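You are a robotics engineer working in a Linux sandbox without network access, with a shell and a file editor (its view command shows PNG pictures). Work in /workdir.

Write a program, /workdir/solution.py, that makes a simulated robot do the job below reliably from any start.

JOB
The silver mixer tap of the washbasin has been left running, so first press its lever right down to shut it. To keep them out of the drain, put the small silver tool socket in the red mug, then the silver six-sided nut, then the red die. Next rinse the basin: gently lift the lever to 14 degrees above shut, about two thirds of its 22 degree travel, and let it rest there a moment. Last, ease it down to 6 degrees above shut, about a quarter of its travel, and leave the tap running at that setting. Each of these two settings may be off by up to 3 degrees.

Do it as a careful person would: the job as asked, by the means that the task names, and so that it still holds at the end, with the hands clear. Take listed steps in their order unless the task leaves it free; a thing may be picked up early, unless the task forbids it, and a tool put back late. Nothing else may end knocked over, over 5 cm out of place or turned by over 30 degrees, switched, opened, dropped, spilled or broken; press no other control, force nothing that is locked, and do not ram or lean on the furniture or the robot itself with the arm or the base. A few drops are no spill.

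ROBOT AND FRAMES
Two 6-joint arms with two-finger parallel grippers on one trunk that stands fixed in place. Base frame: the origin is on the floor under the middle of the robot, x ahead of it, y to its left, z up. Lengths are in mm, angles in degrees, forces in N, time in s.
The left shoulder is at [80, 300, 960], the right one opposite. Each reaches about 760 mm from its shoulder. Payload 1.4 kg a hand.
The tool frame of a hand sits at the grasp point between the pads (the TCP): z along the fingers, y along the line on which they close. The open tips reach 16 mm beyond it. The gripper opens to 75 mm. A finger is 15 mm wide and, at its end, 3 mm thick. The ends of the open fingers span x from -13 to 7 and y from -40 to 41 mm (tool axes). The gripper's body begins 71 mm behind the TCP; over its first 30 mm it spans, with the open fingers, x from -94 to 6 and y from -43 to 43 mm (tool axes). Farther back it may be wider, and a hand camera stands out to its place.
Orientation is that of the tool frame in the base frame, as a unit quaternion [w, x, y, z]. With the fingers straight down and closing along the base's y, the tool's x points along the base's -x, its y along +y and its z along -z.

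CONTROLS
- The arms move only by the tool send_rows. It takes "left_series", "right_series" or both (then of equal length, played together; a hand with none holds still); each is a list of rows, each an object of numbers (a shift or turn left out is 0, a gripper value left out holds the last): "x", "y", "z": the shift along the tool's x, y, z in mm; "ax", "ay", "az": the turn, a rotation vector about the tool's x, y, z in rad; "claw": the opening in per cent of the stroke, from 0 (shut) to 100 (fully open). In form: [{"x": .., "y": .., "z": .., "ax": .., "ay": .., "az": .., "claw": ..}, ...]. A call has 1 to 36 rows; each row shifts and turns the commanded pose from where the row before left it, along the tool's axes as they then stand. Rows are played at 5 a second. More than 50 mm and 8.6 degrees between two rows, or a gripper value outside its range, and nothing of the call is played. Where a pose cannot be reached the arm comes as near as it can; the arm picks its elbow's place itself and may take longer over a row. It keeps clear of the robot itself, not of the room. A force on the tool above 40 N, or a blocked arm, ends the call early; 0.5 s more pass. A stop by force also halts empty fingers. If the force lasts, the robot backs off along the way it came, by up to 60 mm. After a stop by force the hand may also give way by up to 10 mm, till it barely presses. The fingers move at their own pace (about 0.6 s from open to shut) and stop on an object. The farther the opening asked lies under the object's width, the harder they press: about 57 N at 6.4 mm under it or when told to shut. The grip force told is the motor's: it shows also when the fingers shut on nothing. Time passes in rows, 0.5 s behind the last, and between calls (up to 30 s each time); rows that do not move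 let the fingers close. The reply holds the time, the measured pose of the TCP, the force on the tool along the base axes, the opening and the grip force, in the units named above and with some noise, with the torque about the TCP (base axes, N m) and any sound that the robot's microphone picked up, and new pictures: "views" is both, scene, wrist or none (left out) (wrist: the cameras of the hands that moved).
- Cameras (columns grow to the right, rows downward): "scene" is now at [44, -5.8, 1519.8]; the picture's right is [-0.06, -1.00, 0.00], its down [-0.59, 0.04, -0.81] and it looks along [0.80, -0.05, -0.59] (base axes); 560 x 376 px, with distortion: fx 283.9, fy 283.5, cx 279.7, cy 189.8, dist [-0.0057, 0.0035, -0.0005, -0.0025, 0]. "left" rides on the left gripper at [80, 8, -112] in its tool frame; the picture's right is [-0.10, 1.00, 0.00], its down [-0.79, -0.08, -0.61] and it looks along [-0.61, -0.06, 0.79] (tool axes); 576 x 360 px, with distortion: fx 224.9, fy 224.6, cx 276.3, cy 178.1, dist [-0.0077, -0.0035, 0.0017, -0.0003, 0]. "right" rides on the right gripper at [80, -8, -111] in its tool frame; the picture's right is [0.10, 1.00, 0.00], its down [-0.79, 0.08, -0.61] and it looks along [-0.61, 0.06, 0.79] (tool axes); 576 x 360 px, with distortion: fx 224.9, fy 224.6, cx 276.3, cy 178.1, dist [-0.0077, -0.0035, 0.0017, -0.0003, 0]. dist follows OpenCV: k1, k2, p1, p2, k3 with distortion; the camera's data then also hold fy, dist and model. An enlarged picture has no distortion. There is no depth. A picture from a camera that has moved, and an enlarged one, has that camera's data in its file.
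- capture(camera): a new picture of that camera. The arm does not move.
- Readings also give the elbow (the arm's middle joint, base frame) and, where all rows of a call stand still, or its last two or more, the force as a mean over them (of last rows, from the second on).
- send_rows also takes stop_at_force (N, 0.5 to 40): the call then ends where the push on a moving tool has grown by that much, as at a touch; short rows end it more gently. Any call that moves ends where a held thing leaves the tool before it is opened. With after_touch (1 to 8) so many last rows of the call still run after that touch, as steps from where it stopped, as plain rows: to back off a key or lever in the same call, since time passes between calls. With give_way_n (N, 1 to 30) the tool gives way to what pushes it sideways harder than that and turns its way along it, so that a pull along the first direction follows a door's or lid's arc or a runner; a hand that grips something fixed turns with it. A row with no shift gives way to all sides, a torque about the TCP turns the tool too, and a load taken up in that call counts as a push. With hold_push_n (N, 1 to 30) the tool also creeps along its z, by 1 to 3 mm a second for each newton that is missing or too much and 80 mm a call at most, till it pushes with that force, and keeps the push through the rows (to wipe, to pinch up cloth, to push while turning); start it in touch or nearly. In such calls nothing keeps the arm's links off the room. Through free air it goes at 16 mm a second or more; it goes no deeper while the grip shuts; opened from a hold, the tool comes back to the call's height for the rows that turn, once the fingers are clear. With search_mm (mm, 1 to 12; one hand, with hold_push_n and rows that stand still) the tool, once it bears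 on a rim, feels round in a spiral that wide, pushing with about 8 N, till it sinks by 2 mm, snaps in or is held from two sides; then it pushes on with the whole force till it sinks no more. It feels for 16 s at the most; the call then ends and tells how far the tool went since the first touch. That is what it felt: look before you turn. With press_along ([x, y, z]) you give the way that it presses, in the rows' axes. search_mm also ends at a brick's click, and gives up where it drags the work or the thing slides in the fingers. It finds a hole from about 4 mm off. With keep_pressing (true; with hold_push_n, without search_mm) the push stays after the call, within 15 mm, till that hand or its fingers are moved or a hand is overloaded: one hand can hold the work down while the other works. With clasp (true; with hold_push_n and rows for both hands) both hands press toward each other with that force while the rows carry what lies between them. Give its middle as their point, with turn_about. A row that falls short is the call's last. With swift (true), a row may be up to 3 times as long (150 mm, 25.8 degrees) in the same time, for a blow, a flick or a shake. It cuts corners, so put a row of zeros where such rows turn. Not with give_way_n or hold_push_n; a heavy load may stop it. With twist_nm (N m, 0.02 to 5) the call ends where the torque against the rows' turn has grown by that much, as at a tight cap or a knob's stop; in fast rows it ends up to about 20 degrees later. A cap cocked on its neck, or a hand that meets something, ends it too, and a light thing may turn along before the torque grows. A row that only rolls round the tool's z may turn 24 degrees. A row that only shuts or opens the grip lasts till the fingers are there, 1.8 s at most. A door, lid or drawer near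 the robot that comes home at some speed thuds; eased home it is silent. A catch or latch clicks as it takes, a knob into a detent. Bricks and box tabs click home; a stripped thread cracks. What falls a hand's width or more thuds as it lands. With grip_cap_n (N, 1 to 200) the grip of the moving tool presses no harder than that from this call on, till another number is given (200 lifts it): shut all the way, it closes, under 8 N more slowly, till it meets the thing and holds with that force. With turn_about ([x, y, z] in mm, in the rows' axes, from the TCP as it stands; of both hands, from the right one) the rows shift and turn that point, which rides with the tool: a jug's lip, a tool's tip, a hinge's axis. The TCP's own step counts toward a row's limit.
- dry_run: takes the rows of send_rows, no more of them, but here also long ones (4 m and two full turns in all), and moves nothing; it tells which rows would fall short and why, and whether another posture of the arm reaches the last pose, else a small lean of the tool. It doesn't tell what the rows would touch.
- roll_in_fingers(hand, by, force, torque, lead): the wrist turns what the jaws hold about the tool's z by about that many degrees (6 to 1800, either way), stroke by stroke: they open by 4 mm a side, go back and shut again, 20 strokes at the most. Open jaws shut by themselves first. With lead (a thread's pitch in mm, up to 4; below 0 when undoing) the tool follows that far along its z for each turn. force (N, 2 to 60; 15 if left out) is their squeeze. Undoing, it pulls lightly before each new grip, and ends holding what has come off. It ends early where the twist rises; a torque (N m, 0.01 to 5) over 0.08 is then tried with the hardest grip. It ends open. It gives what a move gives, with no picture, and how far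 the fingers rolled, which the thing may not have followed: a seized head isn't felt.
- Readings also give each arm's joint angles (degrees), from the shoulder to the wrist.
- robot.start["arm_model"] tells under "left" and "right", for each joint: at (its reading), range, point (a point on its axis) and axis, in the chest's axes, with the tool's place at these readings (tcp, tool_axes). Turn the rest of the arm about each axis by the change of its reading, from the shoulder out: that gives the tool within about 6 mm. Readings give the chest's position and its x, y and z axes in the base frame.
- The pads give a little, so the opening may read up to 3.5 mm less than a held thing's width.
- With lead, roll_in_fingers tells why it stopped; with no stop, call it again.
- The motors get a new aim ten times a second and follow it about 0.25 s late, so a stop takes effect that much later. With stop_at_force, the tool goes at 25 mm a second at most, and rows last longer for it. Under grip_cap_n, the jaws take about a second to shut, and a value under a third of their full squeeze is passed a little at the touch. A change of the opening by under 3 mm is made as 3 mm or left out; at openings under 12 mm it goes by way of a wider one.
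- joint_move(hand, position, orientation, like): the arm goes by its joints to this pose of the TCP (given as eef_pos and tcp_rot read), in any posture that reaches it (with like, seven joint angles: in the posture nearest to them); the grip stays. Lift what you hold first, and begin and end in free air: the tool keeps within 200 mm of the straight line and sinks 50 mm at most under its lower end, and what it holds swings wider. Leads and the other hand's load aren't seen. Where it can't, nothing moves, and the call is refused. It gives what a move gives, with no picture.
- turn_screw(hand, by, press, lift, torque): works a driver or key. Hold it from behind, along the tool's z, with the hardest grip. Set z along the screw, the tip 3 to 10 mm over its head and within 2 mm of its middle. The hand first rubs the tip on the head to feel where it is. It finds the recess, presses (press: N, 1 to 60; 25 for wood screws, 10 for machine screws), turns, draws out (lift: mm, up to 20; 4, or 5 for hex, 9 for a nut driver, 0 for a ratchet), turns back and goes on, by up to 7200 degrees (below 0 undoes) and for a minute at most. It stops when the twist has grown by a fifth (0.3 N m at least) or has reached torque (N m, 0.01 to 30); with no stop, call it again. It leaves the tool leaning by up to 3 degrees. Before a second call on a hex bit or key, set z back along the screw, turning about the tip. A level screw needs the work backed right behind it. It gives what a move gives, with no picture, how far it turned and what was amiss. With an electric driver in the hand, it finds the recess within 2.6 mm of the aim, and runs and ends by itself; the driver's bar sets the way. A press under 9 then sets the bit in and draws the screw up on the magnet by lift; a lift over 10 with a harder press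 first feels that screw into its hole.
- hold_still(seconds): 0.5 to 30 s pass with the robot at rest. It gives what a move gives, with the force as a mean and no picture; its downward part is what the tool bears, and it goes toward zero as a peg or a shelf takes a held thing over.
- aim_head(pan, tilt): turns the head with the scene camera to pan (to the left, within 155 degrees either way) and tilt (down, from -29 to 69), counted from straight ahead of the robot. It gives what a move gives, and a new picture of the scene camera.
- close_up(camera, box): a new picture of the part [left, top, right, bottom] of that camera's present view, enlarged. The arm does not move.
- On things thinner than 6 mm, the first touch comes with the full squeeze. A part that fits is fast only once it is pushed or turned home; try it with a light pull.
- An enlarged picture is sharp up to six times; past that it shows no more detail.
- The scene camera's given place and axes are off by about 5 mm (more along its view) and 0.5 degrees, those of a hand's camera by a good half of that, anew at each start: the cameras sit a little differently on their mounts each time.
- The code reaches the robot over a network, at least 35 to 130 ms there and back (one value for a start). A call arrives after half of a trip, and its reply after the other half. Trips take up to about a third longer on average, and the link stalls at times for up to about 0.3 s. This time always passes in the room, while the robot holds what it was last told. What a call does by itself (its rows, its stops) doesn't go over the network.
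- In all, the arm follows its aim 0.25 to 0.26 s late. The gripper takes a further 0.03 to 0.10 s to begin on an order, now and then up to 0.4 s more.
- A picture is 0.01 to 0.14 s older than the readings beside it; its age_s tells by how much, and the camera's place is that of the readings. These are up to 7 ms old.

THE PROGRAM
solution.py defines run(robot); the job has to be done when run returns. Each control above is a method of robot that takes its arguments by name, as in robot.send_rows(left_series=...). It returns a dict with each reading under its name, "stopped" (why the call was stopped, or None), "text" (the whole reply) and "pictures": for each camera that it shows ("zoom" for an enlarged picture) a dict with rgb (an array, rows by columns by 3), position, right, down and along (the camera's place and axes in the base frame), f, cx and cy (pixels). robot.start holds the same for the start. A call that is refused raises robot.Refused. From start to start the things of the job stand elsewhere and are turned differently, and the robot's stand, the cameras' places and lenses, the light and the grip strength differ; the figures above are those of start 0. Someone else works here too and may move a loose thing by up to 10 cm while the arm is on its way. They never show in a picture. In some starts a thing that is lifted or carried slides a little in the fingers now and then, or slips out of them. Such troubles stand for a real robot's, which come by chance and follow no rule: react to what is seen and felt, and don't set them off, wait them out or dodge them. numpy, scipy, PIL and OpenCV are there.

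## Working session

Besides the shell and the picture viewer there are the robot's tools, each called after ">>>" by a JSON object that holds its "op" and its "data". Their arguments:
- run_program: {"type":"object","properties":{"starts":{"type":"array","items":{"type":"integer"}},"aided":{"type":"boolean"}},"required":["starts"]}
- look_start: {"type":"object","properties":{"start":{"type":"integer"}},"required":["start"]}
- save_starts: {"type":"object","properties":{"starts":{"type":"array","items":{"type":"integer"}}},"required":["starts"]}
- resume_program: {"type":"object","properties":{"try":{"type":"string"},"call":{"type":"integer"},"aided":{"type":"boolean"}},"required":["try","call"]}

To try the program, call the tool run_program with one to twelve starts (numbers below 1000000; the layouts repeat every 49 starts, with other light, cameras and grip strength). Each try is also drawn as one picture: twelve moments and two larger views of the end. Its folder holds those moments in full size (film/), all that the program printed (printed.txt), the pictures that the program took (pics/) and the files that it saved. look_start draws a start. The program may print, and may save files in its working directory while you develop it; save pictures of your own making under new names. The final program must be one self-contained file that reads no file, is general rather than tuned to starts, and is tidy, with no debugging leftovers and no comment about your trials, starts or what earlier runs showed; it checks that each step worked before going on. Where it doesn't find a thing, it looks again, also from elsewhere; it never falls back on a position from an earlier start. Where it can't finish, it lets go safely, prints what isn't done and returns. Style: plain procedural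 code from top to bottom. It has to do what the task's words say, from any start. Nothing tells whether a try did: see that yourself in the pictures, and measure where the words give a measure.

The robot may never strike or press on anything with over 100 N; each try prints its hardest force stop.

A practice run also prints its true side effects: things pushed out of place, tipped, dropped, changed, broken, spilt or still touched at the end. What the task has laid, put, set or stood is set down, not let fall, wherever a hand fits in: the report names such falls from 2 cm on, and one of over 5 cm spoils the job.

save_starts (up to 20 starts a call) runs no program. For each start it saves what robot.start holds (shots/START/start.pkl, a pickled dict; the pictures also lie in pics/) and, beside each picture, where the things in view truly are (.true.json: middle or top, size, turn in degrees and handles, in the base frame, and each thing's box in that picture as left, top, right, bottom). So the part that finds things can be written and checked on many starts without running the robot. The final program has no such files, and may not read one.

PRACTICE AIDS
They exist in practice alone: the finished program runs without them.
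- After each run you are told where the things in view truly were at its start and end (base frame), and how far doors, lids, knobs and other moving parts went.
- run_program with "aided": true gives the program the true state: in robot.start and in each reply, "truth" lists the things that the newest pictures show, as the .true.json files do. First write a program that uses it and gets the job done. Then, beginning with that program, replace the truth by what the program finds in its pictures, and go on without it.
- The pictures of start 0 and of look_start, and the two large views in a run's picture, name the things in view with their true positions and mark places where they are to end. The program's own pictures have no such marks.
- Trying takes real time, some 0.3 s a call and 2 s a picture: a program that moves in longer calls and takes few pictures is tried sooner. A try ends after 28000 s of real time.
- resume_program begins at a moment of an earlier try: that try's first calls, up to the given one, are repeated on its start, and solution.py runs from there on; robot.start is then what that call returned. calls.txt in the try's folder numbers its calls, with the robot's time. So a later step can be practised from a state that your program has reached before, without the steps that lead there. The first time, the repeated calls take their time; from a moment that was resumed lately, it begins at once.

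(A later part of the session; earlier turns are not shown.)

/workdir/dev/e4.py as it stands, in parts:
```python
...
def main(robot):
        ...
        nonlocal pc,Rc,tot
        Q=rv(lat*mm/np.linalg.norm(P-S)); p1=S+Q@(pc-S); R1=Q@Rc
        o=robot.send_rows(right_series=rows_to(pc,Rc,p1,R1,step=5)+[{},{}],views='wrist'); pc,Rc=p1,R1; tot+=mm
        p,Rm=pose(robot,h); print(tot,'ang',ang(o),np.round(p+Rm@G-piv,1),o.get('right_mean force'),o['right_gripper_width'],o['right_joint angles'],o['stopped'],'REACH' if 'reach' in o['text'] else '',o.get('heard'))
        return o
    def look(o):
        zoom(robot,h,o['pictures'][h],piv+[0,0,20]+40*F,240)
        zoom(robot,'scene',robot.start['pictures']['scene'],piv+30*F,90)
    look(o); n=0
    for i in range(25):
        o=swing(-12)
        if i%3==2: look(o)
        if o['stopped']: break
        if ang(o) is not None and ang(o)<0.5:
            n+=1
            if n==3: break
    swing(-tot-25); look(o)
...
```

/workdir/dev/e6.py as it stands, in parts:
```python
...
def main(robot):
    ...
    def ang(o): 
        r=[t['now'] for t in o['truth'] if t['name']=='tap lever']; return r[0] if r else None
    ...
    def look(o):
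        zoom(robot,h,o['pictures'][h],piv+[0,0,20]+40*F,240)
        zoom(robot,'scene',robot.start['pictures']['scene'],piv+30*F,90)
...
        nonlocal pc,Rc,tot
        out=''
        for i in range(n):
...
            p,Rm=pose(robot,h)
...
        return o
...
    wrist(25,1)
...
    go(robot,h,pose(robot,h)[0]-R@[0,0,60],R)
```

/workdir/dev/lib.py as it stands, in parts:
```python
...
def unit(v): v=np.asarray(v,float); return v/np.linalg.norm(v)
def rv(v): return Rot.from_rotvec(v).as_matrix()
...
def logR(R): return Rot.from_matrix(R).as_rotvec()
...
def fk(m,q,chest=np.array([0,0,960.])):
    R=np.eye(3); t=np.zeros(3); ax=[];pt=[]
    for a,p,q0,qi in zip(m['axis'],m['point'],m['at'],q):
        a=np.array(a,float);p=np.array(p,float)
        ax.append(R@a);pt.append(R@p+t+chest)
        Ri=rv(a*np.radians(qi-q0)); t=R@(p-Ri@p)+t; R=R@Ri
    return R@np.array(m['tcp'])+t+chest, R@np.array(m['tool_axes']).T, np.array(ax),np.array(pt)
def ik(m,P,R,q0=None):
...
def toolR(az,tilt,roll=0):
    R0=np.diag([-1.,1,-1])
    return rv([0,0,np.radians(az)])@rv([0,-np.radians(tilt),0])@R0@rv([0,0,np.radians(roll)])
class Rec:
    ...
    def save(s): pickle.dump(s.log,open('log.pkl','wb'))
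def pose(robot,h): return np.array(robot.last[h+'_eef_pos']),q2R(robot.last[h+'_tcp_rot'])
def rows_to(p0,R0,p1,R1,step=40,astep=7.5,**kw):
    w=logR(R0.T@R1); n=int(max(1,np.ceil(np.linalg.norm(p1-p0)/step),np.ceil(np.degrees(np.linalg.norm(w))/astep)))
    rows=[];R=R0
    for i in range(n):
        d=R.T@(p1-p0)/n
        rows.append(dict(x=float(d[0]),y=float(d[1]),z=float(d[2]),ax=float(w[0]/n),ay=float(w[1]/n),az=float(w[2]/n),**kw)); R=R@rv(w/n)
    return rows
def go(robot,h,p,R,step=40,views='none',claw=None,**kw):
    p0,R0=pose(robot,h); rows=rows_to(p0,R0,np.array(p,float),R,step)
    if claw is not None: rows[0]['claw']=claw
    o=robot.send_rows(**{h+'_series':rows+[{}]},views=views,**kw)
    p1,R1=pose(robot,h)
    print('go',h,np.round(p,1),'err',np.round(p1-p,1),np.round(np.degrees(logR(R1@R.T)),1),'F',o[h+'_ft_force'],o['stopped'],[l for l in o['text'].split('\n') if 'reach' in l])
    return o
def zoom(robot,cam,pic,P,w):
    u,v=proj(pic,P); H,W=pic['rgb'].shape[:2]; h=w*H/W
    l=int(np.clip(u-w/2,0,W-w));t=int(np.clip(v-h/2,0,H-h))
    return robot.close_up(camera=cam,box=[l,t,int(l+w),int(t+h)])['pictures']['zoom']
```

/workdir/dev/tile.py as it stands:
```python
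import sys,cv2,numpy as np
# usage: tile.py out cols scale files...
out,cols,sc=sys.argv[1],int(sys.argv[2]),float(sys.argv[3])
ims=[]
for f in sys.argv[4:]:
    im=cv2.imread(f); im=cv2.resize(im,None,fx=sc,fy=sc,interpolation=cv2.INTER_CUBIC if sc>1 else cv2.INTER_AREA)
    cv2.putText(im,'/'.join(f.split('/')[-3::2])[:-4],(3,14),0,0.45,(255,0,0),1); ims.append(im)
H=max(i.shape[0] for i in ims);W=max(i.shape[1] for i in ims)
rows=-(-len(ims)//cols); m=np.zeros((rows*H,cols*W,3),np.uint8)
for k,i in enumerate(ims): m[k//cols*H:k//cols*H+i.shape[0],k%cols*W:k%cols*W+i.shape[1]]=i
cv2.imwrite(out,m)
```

```bash
cd /workdir; d=$(ls -d runs/* | tail -n 1); grep '|' $d/printed.txt | sed 's/ j2//g' | head -n 62
```

```text
   -2 | 59.2 a20.0 62.76 | 58.8 a20.0 62.76 | 58.8 a20.0 62.76  [44.5, -12.3]
   -4 | 57.2 a20.0 62.92 | 57.4 a20.0 62.92 | 57.4 a20.0 62.92  [44.6, -12.3]
   -6 | 54.2 a20.0 63.22 | 54.1 a20.0 63.22 | 54.1 a20.0 63.22  [44.5, -12.3]
   -8 | 53.7 a20.0 63.22 | 53.8 a20.0 63.22 | 53.8 a20.0 63.22  [44.5, -12.3]
  -10 | 50.0 a20.0 63.42 | 49.9 a20.0 63.42 | 49.9 a20.0 63.42  [44.5, -12.2]
  -12 | 49.5 a20.0 63.51 | 49.6 a20.0 63.51 | 49.6 a20.0 63.51  [44.6, -12.3]
  -14 | 48.6 a20.0 63.51 | 48.9 a20.0 63.51 | 48.9 a20.0 63.51  [44.6, -12.3]
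  -16 | 46.8 a20.0 63.76 | 45.9 a20.0 63.76 | 45.9 a20.0 63.76  [44.6, -12.4]
  -18 | 45.4 a20.0 63.76 | 45.1 a20.0 63.76 | 45.1 a20.0 63.76  [44.7, -12.5]
  -20 | 43.8 a20.0 63.90 | 44.3 a20.0 63.90 | 44.3 a20.0 63.90  [44.8, -12.7]
  -22 | 44.2 a20.0 63.90 | 44.2 a19.9 63.90 | 44.2 a19.9 63.90  [44.8, -12.7]
  -24 | 44.2 a19.9 63.90 | 44.1 a19.9 63.90 | 44.1 a19.9 63.90  [44.8, -12.8]
  -26 | 43.5 a19.9 64.20 | 43.7 a19.9 64.20 | 43.7 a19.9 64.20  [44.8, -13.1]
  -28 | 43.4 a19.8 64.20 | 43.6 a19.8 64.20 | 43.6 a19.8 64.20  [44.7, -13.3]
  -30 | 43.3 a19.7 64.20 | 43.0 a19.6 64.20 | 43.0 a19.5 64.20  [44.7, -13.4]
  -32 | 42.7 a19.5 64.37 | 42.8 a19.5 64.37 | 42.7 a19.4 64.37  [44.7, -13.7]
  -34 | 41.7 a18.8 64.48 | 41.8 a18.7 64.48 | 41.8 a18.7 64.48  [44.7, -13.7]
  -36 | 40.6 a18.2 64.69 | 40.7 a18.1 64.69 | 40.7 a18.1 64.69  [44.7, -14.0]
  -38 | 40.3 a17.6 64.87 | 39.9 a17.6 65.00 | 39.8 a17.5 65.00  [44.2, -13.8]
  -40 | 39.5 a17.4 65.17 | 39.5 a17.4 65.17 | 39.5 a17.3 65.17  [44.2, -13.8]
  -42 | 35.8 a15.0 65.40 | 35.6 a15.0 65.37 | 35.6 a15.0 65.37  [44.2, -13.9]
  -44 | 34.3 a14.1 65.37 | 34.3 a14.1 65.37 | 34.3 a14.1 65.37  [44.2, -13.8]
  -46 | 31.7 a12.9 65.87 | 31.8 a12.9 65.87 | 31.7 a12.8 65.87  [43.8, -13.9]
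  -48 | 29.3 a11.3 66.07 | 29.7 a11.3 66.18 | 29.7 a11.2 66.18  [43.8, -13.9]
  -50 | 27.7 a10.3 66.32 | 27.9 a10.2 66.32 | 27.9 a10.2 66.32  [43.8, -13.9]
  -52 | 26.7 a9.5 66.32 | 26.8 a9.5 66.32 | 26.8 a9.5 66.32  [44.0, -14.1]
  -54 | 20.7 a6.3 66.83 | 21.0 a6.2 66.83 | 20.9 a6.2 66.83  [43.6, -13.4]
  -56 | 19.7 a5.3 66.83 | 19.7 a5.3 66.83 | 19.6 a5.3 66.83  [43.9, -13.6]
  -58 | 17.2 a3.8 66.83 | 17.1 a3.8 66.83 | 17.1 a3.8 66.83  [44.3, -13.9]
  -60 | 14.7 a2.6 67.06 | 15.1 a2.6 67.08 | 15.1 a2.6 67.08  [44.1, -13.5]
  -62 | 14.9 a2.5 67.08 | 14.9 a2.5 67.08 | 14.9 a2.5 67.08  [44.1, -13.5]
  -64 | 14.8 a2.5 67.08 | 14.8 a2.4 67.08 | 14.8 a2.4 67.08  [44.1, -13.6]
  -66 | 14.5 a2.4 67.08 | 14.5 a2.3 67.08 | 14.5 a2.3 67.08  [44.1, -13.7]
  -68 | 14.0 a2.0 67.26 | 14.0 a2.0 67.00 | 14.0 a2.0 67.00  [44.1, -14.0]
  -70 | 12.5 a0.8 67.31 | 12.5 a0.7 67.31 | 12.5 a0.7 67.31  [44.1, -14.1]
  -72 | 12.0 a-0.0 67.53 | 11.6 a-0.0 67.53 | 11.6 a-0.0 67.53  [44.1, -14.3]
    2 | 35.1 a-0.0 64.36 | 36.0 a-0.0 64.36 | 36.0 a-0.0 64.36  [44.8, -12.0]
    4 | 36.0 a-0.0 64.36 | 36.0 a-0.0 64.36 | 36.0 a-0.0 64.36  [44.8, -12.0]
    6 | 39.6 a-0.0 63.96 | 40.0 a-0.0 63.96 | 40.0 a-0.0 63.96  [44.7, -11.9]
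    8 | 40.3 a-0.0 63.96 | 40.1 a-0.0 63.96 | 40.1 a-0.0 63.96  [44.7, -11.9]
   10 | 40.4 a-0.0 63.96 | 40.4 a-0.0 63.96 | 40.4 a-0.0 63.96  [44.7, -11.9]
   12 | 46.2 a-0.0 63.73 | 46.5 a-0.0 63.73 | 46.5 a-0.0 63.73  [44.2, -11.7]
   14 | 47.9 a0.0 63.73 | 47.9 a0.0 63.73 | 47.9 a0.0 63.73  [44.3, -11.8]
   16 | 48.3 a0.0 63.73 | 48.0 a0.0 63.73 | 48.0 a0.0 63.73  [44.3, -11.7]
   18 | 48.2 a0.0 63.52 | 48.1 a0.0 63.52 | 48.1 a0.0 63.52  [44.3, -11.5]
   20 | 47.9 a0.0 63.52 | 48.1 a0.0 63.52 | 48.1 a0.0 63.52  [44.5, -11.8]
   22 | 48.6 a0.0 63.46 | 48.5 a0.0 63.46 | 48.5 a0.0 63.46  [44.5, -11.6]
   24 | 48.4 a0.0 63.46 | 48.5 a0.0 63.23 | 48.5 a0.0 63.23  [44.5, -11.4]
   26 | 48.7 a0.0 63.23 | 48.7 a0.0 63.23 | 48.7 a0.0 63.23  [44.5, -11.3]
   28 | 49.0 a0.0 63.23 | 48.9 a0.1 63.23 | 48.9 a0.1 63.23  [44.7, -11.2]
   30 | 48.8 a0.1 63.23 | 48.9 a0.1 63.23 | 48.9 a0.1 63.23  [44.7, -11.3]
   32 | 48.9 a0.1 63.23 | 48.9 a0.1 63.23 | 48.9 a0.1 63.23  [44.6, -11.1]
   34 | 49.2 a0.1 63.23 | 49.1 a0.1 63.23 | 49.1 a0.1 63.23  [44.5, -10.9]
   36 | 49.5 a0.2 62.93 | 49.4 a0.2 62.93 | 49.4 a0.2 62.93  [44.6, -10.7]
   38 | 49.7 a0.2 62.74 | 49.6 a0.2 62.74 | 49.6 a0.2 62.74  [44.6, -10.2]
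   40 | 49.9 a0.2 62.74 | 49.8 a0.2 62.74 | 49.8 a0.3 62.74  [44.4, -9.8]
   42 | 50.3 a0.4 62.74 | 50.2 a0.4 62.74 | 50.2 a0.4 62.74  [44.4, -9.8]
   44 | 50.9 a0.8 62.57 | 50.8 a0.8 62.57 | 50.8 a0.8 62.57  [44.6, -9.8]
   46 | 51.5 a1.2 62.40 | 51.4 a1.2 62.40 | 51.4 a1.2 62.40  [44.6, -9.7]
   48 | 53.5 a2.7 61.94 | 53.3 a2.7 61.94 | 53.3 a2.8 61.94  [45.0, -9.6]
   50 | 53.6 a2.9 61.94 | 53.5 a2.9 61.94 | 53.5 a2.9 61.94  [45.0, -9.7]
   52 | 53.9 a3.2 61.97 | 53.9 a3.2 61.97 | 53.9 a3.2 61.97  [45.0, -9.7]
```

```bash
cd /workdir; python3 dev/tile.py dev/t2.png 4 0.75 $(ls runs/008_start10/pics/*_zoom.png | head -n 12); python3 - <<'E'
s=open('dev/e4.py').read()
i=s.index("    look(o); n=0")
s=s[:i]+'''    def wrist(mm,n,stop=None,step=50):
        nonlocal pc,Rc,tot
        out=''
        for i in range(n):
            m=robot.start['arm_model'][h]; p,Rm,ax,pt=fk(m,robot.last['right_joint angles'])
            a=Rc@Rm.T@ax[4]; c=pc+Rc@Rm.T@(pt[4]-p)
            Q=rv(-a*mm/245); p1=c+Q@(pc-c); R1=Q@Rc
            o=robot.send_rows(right_series=rows_to(pc,Rc,p1,R1,step=step)); pc,Rc=p1,R1; tot+=mm
            p,Rm=pose(robot,h)
            out+=f"|{tot:.0f} {(p+Rm@G-piv)[2]:.1f} a{ang(o)} "
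            if stop and stop(ang(o)): break
        print(out,o['right_joint angles'][1:5],np.round(p+Rm@G-piv,1),o['right_ft_force'])
        return o
    wrist(-4,30,lambda a:a<0.1)
    o=wrist(-10,2)
    o=wrist(-tot-15,1)
    wrist(2,50,lambda a:a>13)
    wrist(-30,1)
    wrist(-2,50,lambda a:a<7)
    wrist(25,1)
    robot.send_rows(right_series=[{'claw':100}])
    go(robot,h,pose(robot,h)[0]-R@[0,0,60],R)
'''
open('dev/e6.py','w').write(s)
E
cat dev/lib.py dev/e6.py > solution.py
```

```text
(no output)
```

>>> {"op": "run_program", "data": {"starts": [0,16,19], "aided": true}}

```text
start 0: the program ran to its end; ended at 75 s after 82 calls; force stops 0; side effects: none; picture: runs/010_start0/film.png
truly, at the start (base frame, mm): tap lever middle [859.0, -200.0, 1001.0], turned to 20.0 degrees (shut 0.0, open 22.0); socket middle [499.0, 25.0, 863.0], turned -17.0 degrees; mug middle [540.0, 151.0, 898.0], turned 91.0 degrees; nut middle [514.0, -100.0, 854.0], turned -92.0 degrees; dice middle [507.0, 61.0, 858.0], turned 157.0 degrees
truly, at the end (base frame, mm): tap lever middle [856.0, -200.0, 998.0], turned to 6.6 degrees (shut 0.0, open 22.0); socket middle [499.0, 25.0, 863.0], turned -17.0 degrees; mug middle [540.0, 151.0, 898.0], turned 91.0 degrees; nut middle [514.0, -100.0, 854.0], turned -92.0 degrees; dice middle [507.0, 61.0, 858.0], turned 157.0 degrees; plug middle [878.0, -300.0, 863.0], turned -89.0 degrees; toothbrush middle [876.0, 98.0, 948.0], turned -64.0 degrees; soap dispenser pump middle [883.0, -500.0, 1008.0], slid to -0.0 (shut 0.0, open 13.0); soap dispenser middle [880.0, -510.0, 918.0], turned -109.0 degrees; plastic cup middle [865.0, 120.0, 900.0], turned -89.0 degrees; toothbrush middle [856.0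, 143.0, 948.0], turned 120.0 degrees
truly, parts that move: tap lever turns from 0 (shut) to 22 (open) degrees: 20 at the start, -0 to 20 on the way, 6.6 at the end; soap dispenser pump slides from 0 (shut) to 13 (open) mm: -0 at the start, -0 to -0 on the way, -0 at the end
go right [ 397.  -299.3  994.7] err [-0.3  1.1 -2.2] [0.2 0.1 0. ] F [-2.2, -1.1, -2.2] None []
go right [ 653.9 -212.  1056.2] err [-2.  -2.3  2.4] [-0.1  0.5 -0.1] F [-4.8, -0.8, -0.4] None []
go right [ 750.1 -202.2 1047.7] err [-0.   2.7  6.2] [-0.4 -1.1  0.5] F [-6.2, 0.4, 0.5] None []
go right [ 750.1 -202.2 1047.7] err [0.3 0.3 4.9] [ 0.1 -0.6  0. ] F [-3.3, 0.0, 0.4] None []
go right [ 750.1 -202.2 1047.7] err [ 0.6 -0.1  3.4] [ 0.  -0.6 -0.2] F [0.0, 0.6, 0.7] None []
go right [ 799.8 -198.6 1043.4] err [-2.1  0.  -7.3] [ 0.1  0.9 -0.1] F [-9.8, -0.8, -1.3] None []
go right [ 799.8 -198.6 1043.4] err [ 0.4  0.  -0.6] [ 0.2  0.3 -0.1] F [-10.1, -0.9, -1.0] None []
|-4 56.3 a20.0 |-8 50.2 a20.0 |-12 47.8 a20.0 |-16 44.0 a20.0 |-20 43.8 a20.0 |-24 43.9 a19.8 |-28 41.9 a18.3 |-32 38.5 a16.5 |-36 35.2 a14.5 |-40 27.1 a9.6 |-44 26.3 a8.8 |-48 22.7 a6.5 |-52 21.8 a4.9 |-56 20.4 a3.7 |-60 17.2 a0.9 |-64 16.3 a-0.0  [63.2, 0.0, 43.0, -0.1] [-76.6  -1.9  16.3] [1.1, 0.7, 1.1]
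|-74 15.9 a-0.0 |-84 16.5 a-0.0  [62.8, 0.0, 42.7, 1.8] [-78.4  -2.2  16.5] [13.0, 1.4, 1.3]
|-15 40.0 a-0.0  [63.0, 0.0, 44.1, -7.5] [-71.1  -1.5  40. ] [-17.3, -1.0, -1.1]
|-13 43.2 a-0.0 |-11 44.7 a-0.0 |-9 47.3 a0.0 |-7 46.8 a0.0 |-5 47.3 a0.0 |-3 47.5 a0.0 |-1 47.6 a0.0 |1 47.9 a0.1 |3 47.6 a0.1 |5 47.1 a0.1 |7 47.5 a0.1 |9 48.0 a0.3 |11 48.5 a0.8 |13 49.3 a1.6 |15 49.0 a1.6 |17 50.4 a3.0 |19 52.1 a4.6 |21 53.4 a6.2 |23 54.1 a6.8 |25 54.6 a7.0 |27 56.0 a8.4 |29 56.6 a9.8 |31 57.5 a10.7 |33 58.6 a11.5 |35 59.2 a11.9 |37 60.9 a13.8  [64.5, 0.0, 43.4, -15.5] [-65.6  -0.8  60.9] [-3.0, 0.5, -0.5]
|7 53.7 a13.8  [64.4, 0.0, 42.8, -12.5] [-66.   -0.9  53.7] [4.8, 0.5, -0.2]
|5 51.4 a13.8 |3 50.1 a13.8 |1 49.4 a13.8 |-1 47.0 a13.8 |-3 47.2 a13.8 |-5 44.8 a13.8 |-7 43.4 a13.8 |-9 40.3 a13.8 |-11 39.0 a13.8 |-13 38.6 a13.8 |-15 36.4 a13.8 |-17 34.7 a13.8 |-19 34.9 a13.8 |-21 34.2 a13.7 |-23 34.3 a13.7 |-25 33.3 a13.1 |-27 30.2 a11.6 |-29 28.6 a10.3 |-31 26.4 a9.2 |-33 26.2 a8.7 |-35 23.9 a7.6 |-37 23.6 a7.4 |-39 22.9 a7.0 |-41 23.1 a6.6  [64.2, 0.0, 42.4, -3.6] [-71.7  -1.4  23.1] [7.6, 1.2, 1.4]
|-16 35.8 a6.6  [64.2, 0.0, 42.4, -6.9] [-69.   -0.3  35.8] [-2.0, -0.3, 1.3]
go right [ 741.3 -202.7 1027. ] err [ 2.7 -0.6 -9.1] [ 0.   1.  -0.1] F [6.5, 1.4, -0.7] None []

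start 16: the program ran to its end; ended at 78 s after 95 calls; force stops 2, the hardest at 44 N; side effects: none; picture: runs/010_start16/film.png
truly, at the start (base frame, mm): tap lever middle [609.0, -595.0, 1001.0], turned to 20.0 degrees (shut 0.0, open 22.0); socket middle [445.0, -245.0, 863.0], turned -102.0 degrees; mug middle [594.0, -121.0, 898.0], turned 51.0 degrees; nut middle [479.0, -199.0, 854.0], turned 151.0 degrees; dice middle [512.0, -174.0, 858.0], turned -129.0 degrees; plastic cup middle [822.0, -356.0, 900.0], turned -129.0 degrees; toothbrush middle [815.0, -380.0, 948.0], turned -105.0 degrees; toothbrush middle [829.0, -332.0, 948.0], turned 79.0 degrees; left vanity unit door middle [465.0, -225.0, 461.0], turned to 0.0 degrees (shut 0.0, open 108.0)
truly, at the end (base frame, mm): tap lever middle [609.0, -596.0, 1001.0], turned to 21.0 degrees (shut 0.0, open 22.0); socket middle [445.0, -245.0, 863.0], turned -102.0 degrees; mug middle [594.0, -121.0, 898.0], turned 51.0 degrees; nut middle [479.0, -199.0, 854.0], turned 151.0 degrees; dice middle [512.0, -174.0, 858.0], turned -129.0 degrees; plug middle [559.0, -684.0, 863.0], turned -129.0 degrees; toothbrush middle [815.0, -380.0, 948.0], turned -105.0 degrees; soap dispenser middle [424.0, -844.0, 918.0], turned -149.0 degrees; soap dispenser pump middle [432.0, -839.0, 1008.0], slid to -0.0 (shut 0.0, open 13.0); plastic cup middle [822.0, -356.0, 900.0], turned -129.0 degrees; toothbrush middle [829.0, -332.0, 948.0], turned 79.0 degrees
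truly, parts that move: tap lever turns from 0 (shut) to 22 (open) degrees: 20 at the start, -0 to 22 on the way, 21 at the end; left vanity unit door turns from 0 (shut) to 108 (open) degrees: 0 at the start, 0 to 0 on the way, 0 at the end; soap dispenser pump slides from 0 (shut) to 13 (open) mm: -0 at the start, -0 to -0 on the way, -0 at the end
 None []
go right [ 523.3 -528.2 1047.7] err [-0.1 -0.4  1.6] [-0.  -0.4  0. ] F [-2.7, 1.9, 1.4] None []
go right [ 564.7 -555.9 1043.4] err [-19.4  14.7   7.1] [-0.3 -0.8 -0. ] F [-0.6, 1.4, 0.7] stopped in row 5 (right hand): the force on the tool passed its limit at 40 N (the readings are from after the stop); the commanded pose is now the measured one []
go right [ 564.7 -555.9 1043.4] err [-19.2  15.7   7.2] [ 0.2 -0.4  2. ] F [-1.7, -0.1, 1.7] stopped in row 2 (right hand): the force on the tool passed its limit at 44 N (the readings are from after the stop); the commanded pose is now the measured one []
|-4 65.1 a22.0 |-8 64.8 a22.0 |-12 64.4 a22.0 |-16 64.3 a22.0 |-20 64.3 a22.0 |-24 64.3 a22.0 |-28 63.9 a22.0 |-32 64.0 a22.0 |-36 63.6 a21.7 |-40 63.2 a21.7 |-44 62.3 a20.9 |-48 62.0 a20.9 |-52 61.5 a20.5 |-56 60.8 a20.1 |-60 60.6 a20.0 |-64 60.4 a20.0 |-68 60.3 a19.9 |-72 58.8 a19.1 |-76 58.3 a18.5 |-80 57.3 a18.0 |-84 56.0 a17.2 |-88 54.3 a15.9 |-92 52.4 a14.5 |-96 51.3 a13.8 |-100 48.0 a11.5 |-104 46.5 a10.5 |-108 42.4 a7.7 |-112 31.2 a-0.0  [11.9, 0.0, 121.3, -24.0] [-88.3  70.2  31.2] [-16.7, 6.2, 10.8]
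|-122 30.9 a-0.0 |-132 30.4 a-0.0  [11.8, 0.0, 120.9, -23.0] [-88.8  69.9  30.4] [-17.2, 8.3, 10.0]
|-15 60.8 a19.1  [15.0, 0.0, 122.7, -41.0] [-75.8  61.8  60.8] [-8.4, 4.4, 1.5]
|-13 61.9 a20.1  [15.2, 0.0, 122.5, -41.2] [-74.8  61.4  61.9] [-6.6, 1.9, 2.6]
|-43 39.7 a21.0  [15.9, 0.0, 121.8, -36.3] [-74.7  61.8  39.7] [1.0, -1.0, 2.1]
|-45 28.7 a21.0 |-47 27.0 a21.0 |-49 22.7 a21.0 |-51 21.7 a21.0 |-53 18.7 a21.0 |-55 15.1 a21.0 |-57 14.4 a21.0 |-59 10.8 a21.0 |-61 10.1 a21.0 |-63 8.6 a21.0 |-65 8.6 a21.0 |-67 8.5 a21.0 |-69 8.5 a21.0 |-71 8.3 a21.0 |-73 8.0 a21.0 |-75 8.0 a21.0 |-77 7.8 a21.0 |-79 7.7 a21.0 |-81 8.0 a21.0 |-83 8.0 a21.0 |-85 7.9 a21.0 |-87 7.6 a21.0 |-89 7.4 a21.0 |-91 7.3 a21.0 |-93 7.1 a21.0 |-95 7.1 a21.0 |-97 6.8 a21.0 |-99 6.8 a21.0 |-101 6.5 a21.0 |-103 6.4 a21.0 |-105 6.3 a21.0 |-107 6.4 a21.0 |-109 6.6 a21.0 |-111 6.4 a21.0 |-113 6.4 a21.0 |-115 6.1 a21.0 |-117 5.8 a21.0 |-119 5.5 a21.0 |-121 5.4 a21.0 |-123 5.2 a21.0 |-125 5.2 a21.0 |-127 5.1 a21.0 |-129 4.8 a21.0 |-131 4.7 a21.0 |-133 4.8 a21.0 |-135 4.5 a21.0 |-137 4.6 a21.0 |-139 4.3 a21.0 |-141 4.2 a21.0 |-143 3.7 a21.0  [15.0, 0.0, 119.7, -21.1] [-85.9  64.8   3.7] [4.2, -3.1, 4.5]
|-118 5.1 a21.0  [15.0, 0.0, 120.4, -22.9] [-86.   65.3   5.1] [0.5, -0.3, 3.6]
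go right [ 486.9 -504.1 1011.4] err [-19.5  12.3 -60.3] [ 6.8 13.   0.7] F [1.4, -2.6, -1.6] None []

start 19: the program ran to its end; ended at 77 s after 87 calls; force stops 0; side effects: none; picture: runs/010_start19/film.png
truly, at the start (base frame, mm): tap lever middle [851.0, -104.0, 1001.0], turned to 20.0 degrees (shut 0.0, open 22.0); socket middle [491.0, 36.0, 863.0], turned 75.0 degrees; mug middle [516.0, 233.0, 898.0], turned 94.0 degrees; nut middle [495.0, 97.0, 854.0], turned -86.0 degrees; dice middle [501.0, 153.0, 858.0], turned 4.0 degrees; right vanity unit door middle [520.0, -324.0, 461.0], turned to 0.0 degrees (shut 0.0, open 108.0)
truly, at the end (base frame, mm): tap lever middle [848.0, -104.0, 998.0], turned to 6.5 degrees (shut 0.0, open 22.0); socket middle [491.0, 36.0, 863.0], turned 75.0 degrees; mug middle [516.0, 233.0, 898.0], turned 94.0 degrees; nut middle [495.0, 97.0, 854.0], turned -86.0 degrees; dice middle [501.0, 153.0, 858.0], turned 4.0 degrees; plug middle [875.0, -202.0, 863.0], turned -86.0 degrees; soap dispenser pump middle [889.0, -403.0, 1008.0], slid to -0.0 (shut 0.0, open 13.0); toothbrush middle [854.0, 194.0, 948.0], turned -62.0 degrees; soap dispenser middle [886.0, -412.0, 918.0], turned -106.0 degrees; plastic cup middle [843.0, 216.0, 900.0], turned -86.0 degrees; toothbrush middle [832.0, 239.0, 948.0], turned 122.0 degrees
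truly, parts that move: tap lever turns from 0 (shut) to 22 (open) degrees: 20 at the start, -0 to 20 on the way, 6.5 at the end; right vanity unit door turns from 0 (shut) to 108 (open) degrees: 0 at the start, 0 to 0 on the way, 0 at the end; soap dispenser pump slides from 0 (shut) to 13 (open) mm: -0 at the start, -0 to -0 on the way, -0 at the end
go right [ 397.2 -297.1  994.2] err [-0.6 -0.4 -2.8] [0.1 0.2 0.1] F [-1.3, -0.2, -1.3] None []
go right [ 647.5 -130.9 1056.2] err [-0.9 -2.5  2.6] [-0. -0. -0.] F [-5.7, -2.0, -1.0] None []
go right [ 742.5 -113.1 1047.7] err [-0.4  5.   5.9] [-0.4 -0.6  0. ] F [-7.1, -0.7, 0.3] None []
go right [ 742.5 -113.1 1047.7] err [ 1.  -0.7  6. ] [-0.1 -0.7  0. ] F [-0.8, 0.3, 1.3] None []
go right [ 742.5 -113.1 1047.7] err [ 0.9 -0.8 -0.2] [ 0.3 -0.   0.1] F [1.5, 0.6, 1.3] None []
go right [ 791.7 -105.4 1043.4] err [-3.3  0.7 -5.5] [ 0.2  0.4 -0.1] F [-10.1, -1.2, -0.4] None []
go right [ 791.7 -105.4 1043.4] err [0.5 0.1 1.2] [ 0.2  0.2 -0.1] F [-10.3, -1.4, -0.6] None []
|-4 57.0 a20.0 |-8 53.0 a20.0 |-12 50.3 a20.0 |-16 50.5 a19.8 |-20 49.5 a19.7 |-24 48.9 a19.5 |-28 48.6 a19.4 |-32 46.7 a18.1 |-36 42.8 a15.3 |-40 38.6 a13.2 |-44 33.4 a10.0 |-48 29.9 a7.6 |-52 28.0 a5.9 |-56 26.1 a3.9 |-60 21.6 a-0.0  [68.1, 0.0, 33.0, 4.0] [-75.1  -6.   21.6] [-9.8, -1.9, 0.4]
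|-70 22.1 a-0.0 |-80 22.0 a-0.0  [67.2, 0.0, 33.9, 4.9] [-77.5  -6.4  22. ] [-0.2, 0.4, 1.7]
|-15 42.1 a-0.0  [67.8, 0.0, 34.3, -2.5] [-70.3  -5.2  42.1] [1.0, 0.5, 0.3]
|-13 44.3 a-0.0 |-11 46.7 a-0.0 |-9 48.1 a-0.0 |-7 48.4 a-0.0 |-5 50.8 a-0.0 |-3 53.8 a0.0 |-1 53.5 a0.0 |1 53.4 a0.0 |3 53.5 a0.0 |5 53.6 a0.0 |7 53.8 a0.0 |9 53.5 a0.0 |11 53.9 a0.1 |13 53.3 a0.1 |15 53.5 a0.1 |17 53.7 a0.1 |19 53.9 a0.2 |21 53.8 a0.3 |23 54.0 a0.8 |25 54.5 a1.0 |27 54.7 a1.1 |29 56.5 a2.6 |31 56.9 a3.6 |33 56.9 a3.6 |35 58.4 a5.2 |37 60.4 a7.2 |39 61.6 a8.3 |41 62.0 a9.3 |43 62.9 a10.6 |45 63.9 a12.2 |47 66.7 a14.6  [70.0, 0.0, 33.4, -13.4] [-63.5  -4.6  66.7] [-10.1, -2.3, -1.1]
|17 59.5 a14.6  [69.9, 0.0, 32.8, -10.2] [-63.7  -4.4  59.5] [9.0, 2.8, -0.7]
|15 66.2 a14.6 |13 64.0 a14.6 |11 55.3 a14.6 |9 53.8 a14.6 |7 53.3 a14.6 |5 49.9 a14.6 |3 49.2 a14.6 |1 43.3 a14.6 |-1 42.8 a14.5 |-3 42.3 a14.5 |-5 42.6 a14.5 |-7 42.1 a14.4 |-9 42.3 a14.4 |-11 41.7 a14.3 |-13 41.3 a14.3 |-15 41.1 a14.0 |-17 40.2 a13.3 |-19 38.9 a12.8 |-21 36.9 a11.9 |-23 37.1 a11.9 |-25 34.6 a10.3 |-27 30.2 a8.4 |-29 30.1 a8.2 |-31 29.7 a8.0 |-33 28.3 a6.5  [69.4, 0.0, 32.1, 0.1] [-69.4  -5.5  28.3] [8.5, 2.1, 1.6]
|-8 41.2 a6.5  [69.4, 0.0, 32.7, -4.1] [-66.5  -5.6  41.2] [-2.7, -0.5, -0.9]
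go right [ 735.9 -115.2 1033.1] err [ 0.9 -1.4 -2.6] [-0.1  0.5 -0.1] F [11.6, 2.6, -0.3] None []
```

View /workdir/dev/t2.png

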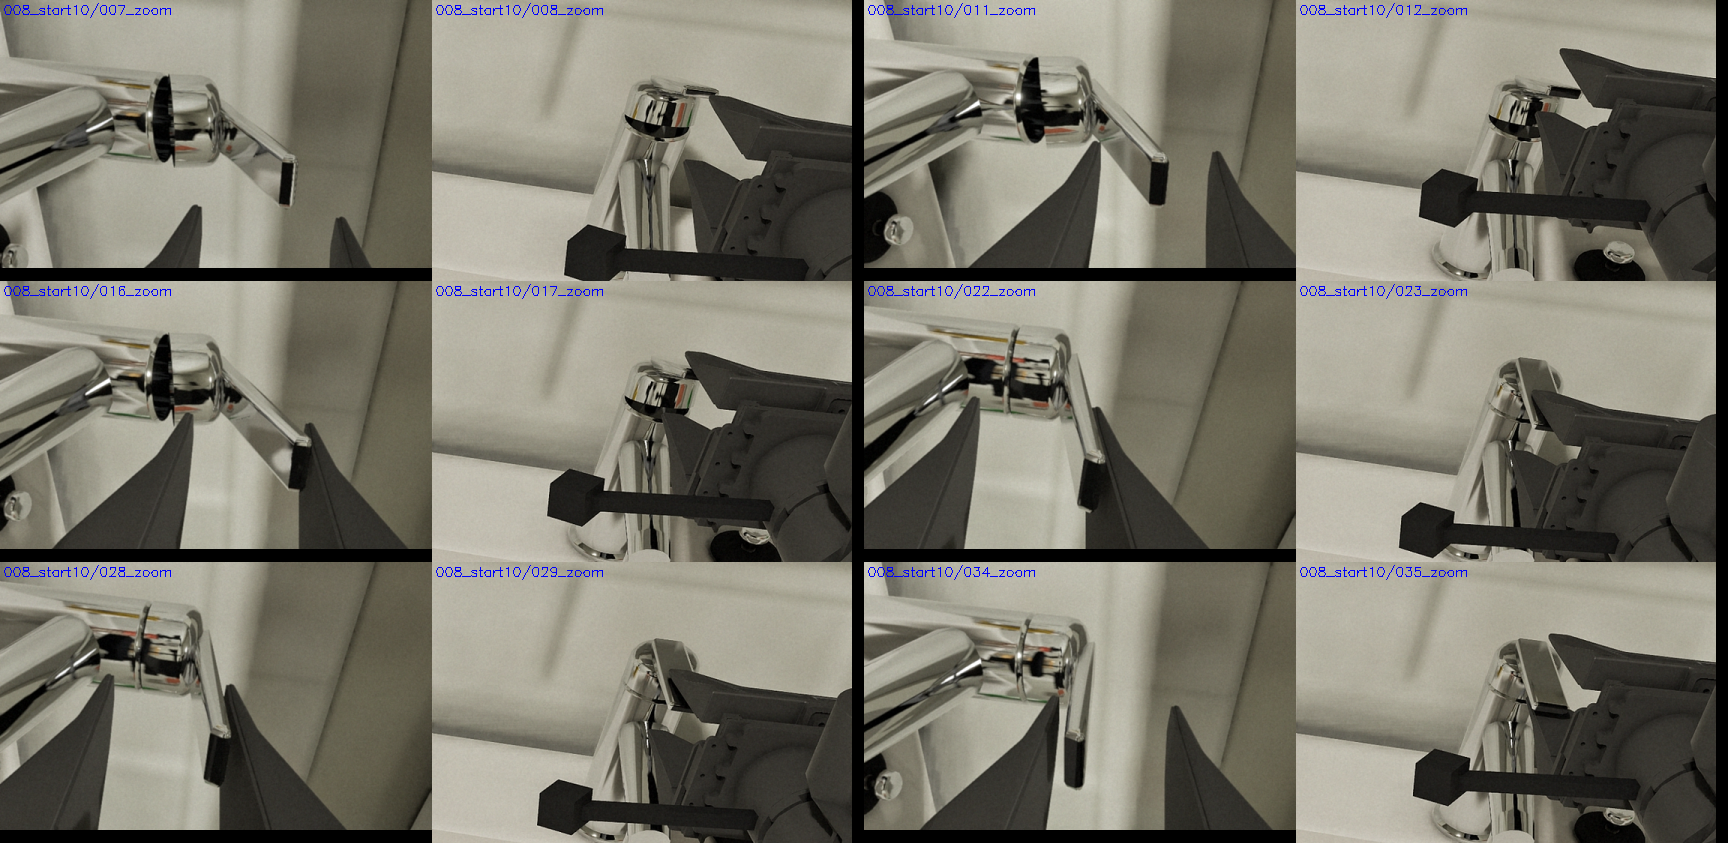

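```bash
cd /workdir; ls runs/010_start16/pics/*.png | xargs -n1 basename | tr '\n' ' '; head -n 4 runs/010_start16/printed.txt; python3 dev/tile.py dev/t.png 3 1 $(ls runs/010_start16/pics/*.png | tail -n +4)
```

```text
000_left.png 000_right.png 000_scene.png 006_right.png 006_scene.png 007_zoom.png 008_zoom.png 010_right.png 010_scene.png go right [ 398.6 -300.4  994.4] err [-1.3 -0.4 -2.7] [0.3 0.7 0.1] F [3.2, -0.2, 1.1] None []
go right [ 441.2 -477.1 1056.2] err [1.4 2.2 7.6] [-0.3 -0.6  0.3] F [0.6, 0.4, 1.7] None []
go right [ 523.3 -528.2 1047.7] err [-3.6 -0.5 -6. ] [ 0.1  0.5 -0.4] F [-2.7, 2.2, 0.2] None []
go right [ 523.3 -528.2 1047.7] err [0.2 0.  1.7] [-0.2 -0.4 -0. ] F [-4.6, 1.8, -1.4] None []
```

View /workdir/dev/t.png

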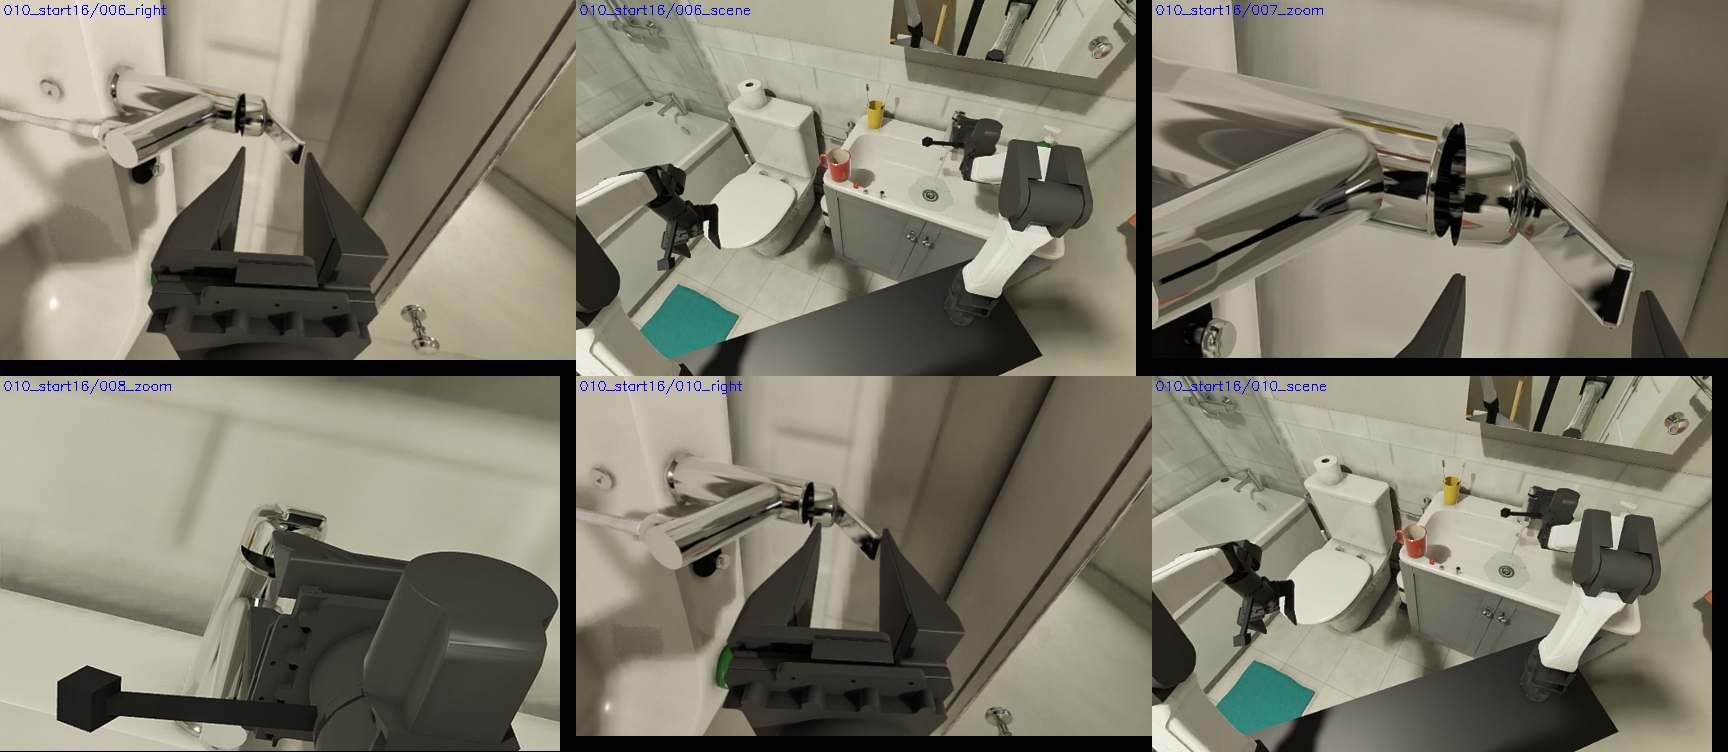

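```bash
cd /workdir; cat >> dev/lib.py <<'E'
QC={}
def jmove(robot,h,q,step=40,claw=None,views='none',tail=1,**kw):
    m=robot.start['arm_model'][h]; q0=QC.setdefault(h,np.array(m['at']))
    ps=[fk(m,q0+(q-q0)*t)[:2] for t in np.linspace(0,1,9)]
    n=max(1,int(np.ceil(8*max(max(np.linalg.norm(a[0]-b[0])/step,np.degrees(np.linalg.norm(logR(a[1].T@b[1])))/7.5) for a,b in zip(ps,ps[1:])))))
    ps=[fk(m,q0+(q-q0)*t)[:2] for t in np.linspace(0,1,n+1)]
    rows=[]
    for (p0,R0),(p1,R1) in zip(ps,ps[1:]):
        d=R0.T@(p1-p0); w=logR(R0.T@R1); rows.append(dict(zip(('x','y','z','ax','ay','az'),map(float,np.r_[d,w]))))
    if claw is not None: rows[0]['claw']=claw
    rows+=[{}]*tail
    for i in range(0,len(rows),36):
        o=robot.send_rows(**{h+'_series':rows[i:i+36]},views=views if i+36>=len(rows) else 'none',**kw)
    QC[h]=q.copy()
    if o['stopped'] or 'reach' in o['text']:
        print('STOP',o['stopped'],[l for l in o['text'].split('\n') if 'reach' in l]); QC[h]=np.array(o[h+'_joint angles'])
    return o
def pmove(robot,h,p,R,**kw):
    m=robot.start['arm_model'][h]; q,e=ik(m,np.array(p,float),R,QC.get(h))
    if e>2: print('IK',e,p)
    return jmove(robot,h,q,**kw)
E
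cat > dev/e7.py <<'E'
def run(robot):
    robot=Rec(robot)
    try: main(robot)
    finally: robot.save()
def main(robot):
    Y={'left':300,'right':-300}
    for h in Y:
        p,R=pose(robot,h)
        pmove(robot,h,p+[0,0,40],R); pmove(robot,h,p+[0,0,100],R)
        pmove(robot,h,[330,Y[h],990],toolR(0,45),claw=50)
    T={t['name']:t for t in robot.start['truth']}
    piv=np.array(T['tap lever']['pivot']); a=np.array(T['tap lever']['axis']); F=unit(np.cross([0,0,1],a)); a=unit(a)
    robot.aim_head(pan=-10,tilt=45)
    c=piv+200*F+60*a
    o=robot.aim_head(pan=float(np.degrees(np.arctan2(c[1],c[0]))),tilt=45); sc=o['pictures']['scene']
    T.update({t['name']:t for t in o['truth']})
    zoom(robot,'scene',sc,piv+[0,0,-40]+30*F,90)
    for s in (300,150,0): zoom(robot,'scene',sc,piv+[0,0,-125]+350*F+s*a,95)
    zoom(robot,'scene',sc,piv+[0,0,-135]+200*F+200*a,200)
    zoom(robot,'scene',sc,piv+[0,0,-135]+200*F-200*a,200)
    M=np.array(T['mug']['centre'])
    h=min(Y,key=lambda h:np.hypot(M[0]-60,M[1]-Y[h]))
    m=robot.start['arm_model'][h]; G=np.array([2,0,13.])
    def reach(P):
        az=np.degrees(np.arctan2(P[1]-Y[h],P[0]-60))
        for tilt in range(25,90,5):
            R=toolR(az,tilt); q,e=ik(m,P-R@G,R)
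            if e<1 and q[3]>22: return R
    for name in ('socket','nut','dice'):
        C=np.array(T[name]['centre'])
        R=reach(np.r_[C[:2],900]); R1=reach(np.r_[C[:2],990])
        pmove(robot,h,np.r_[C[:2],990]-R1@G,R1)
        for z in (935,903):
            R=reach(np.r_[C[:2],z])
            o=pmove(robot,h,np.r_[C[:2],z]-R@G,R,views='wrist',step=20)
            zoom(robot,h,o['pictures'][h],C,200)
        pmove(robot,h,np.r_[C[:2],990]-R1@G,R1)
    for z in (1020,985):
        P=np.r_[M[:2],z]; R=reach(P)
        o=pmove(robot,h,P-R@G,R,views='wrist'); zoom(robot,h,o['pictures'][h],M+[0,0,30],300)
    pmove(robot,h,[330,Y[h],1020],toolR(0,45))
    h='right'
    tip=piv+70*F+[0,0,58]
    az=np.degrees(np.arctan2(piv[1]+300,piv[0]-60)); az=(az+np.degrees(np.arctan2(-F[1],-F[0])))/2
    R=toolR(az,85,90)
    for back in (130,60):
        o=pmove(robot,h,tip-R@[0,0,back],R,views='wrist'); zoom(robot,h,o['pictures'][h],piv+30*F,280)
E
cat dev/lib.py dev/e7.py > solution.py
```

```text
(no output)
```

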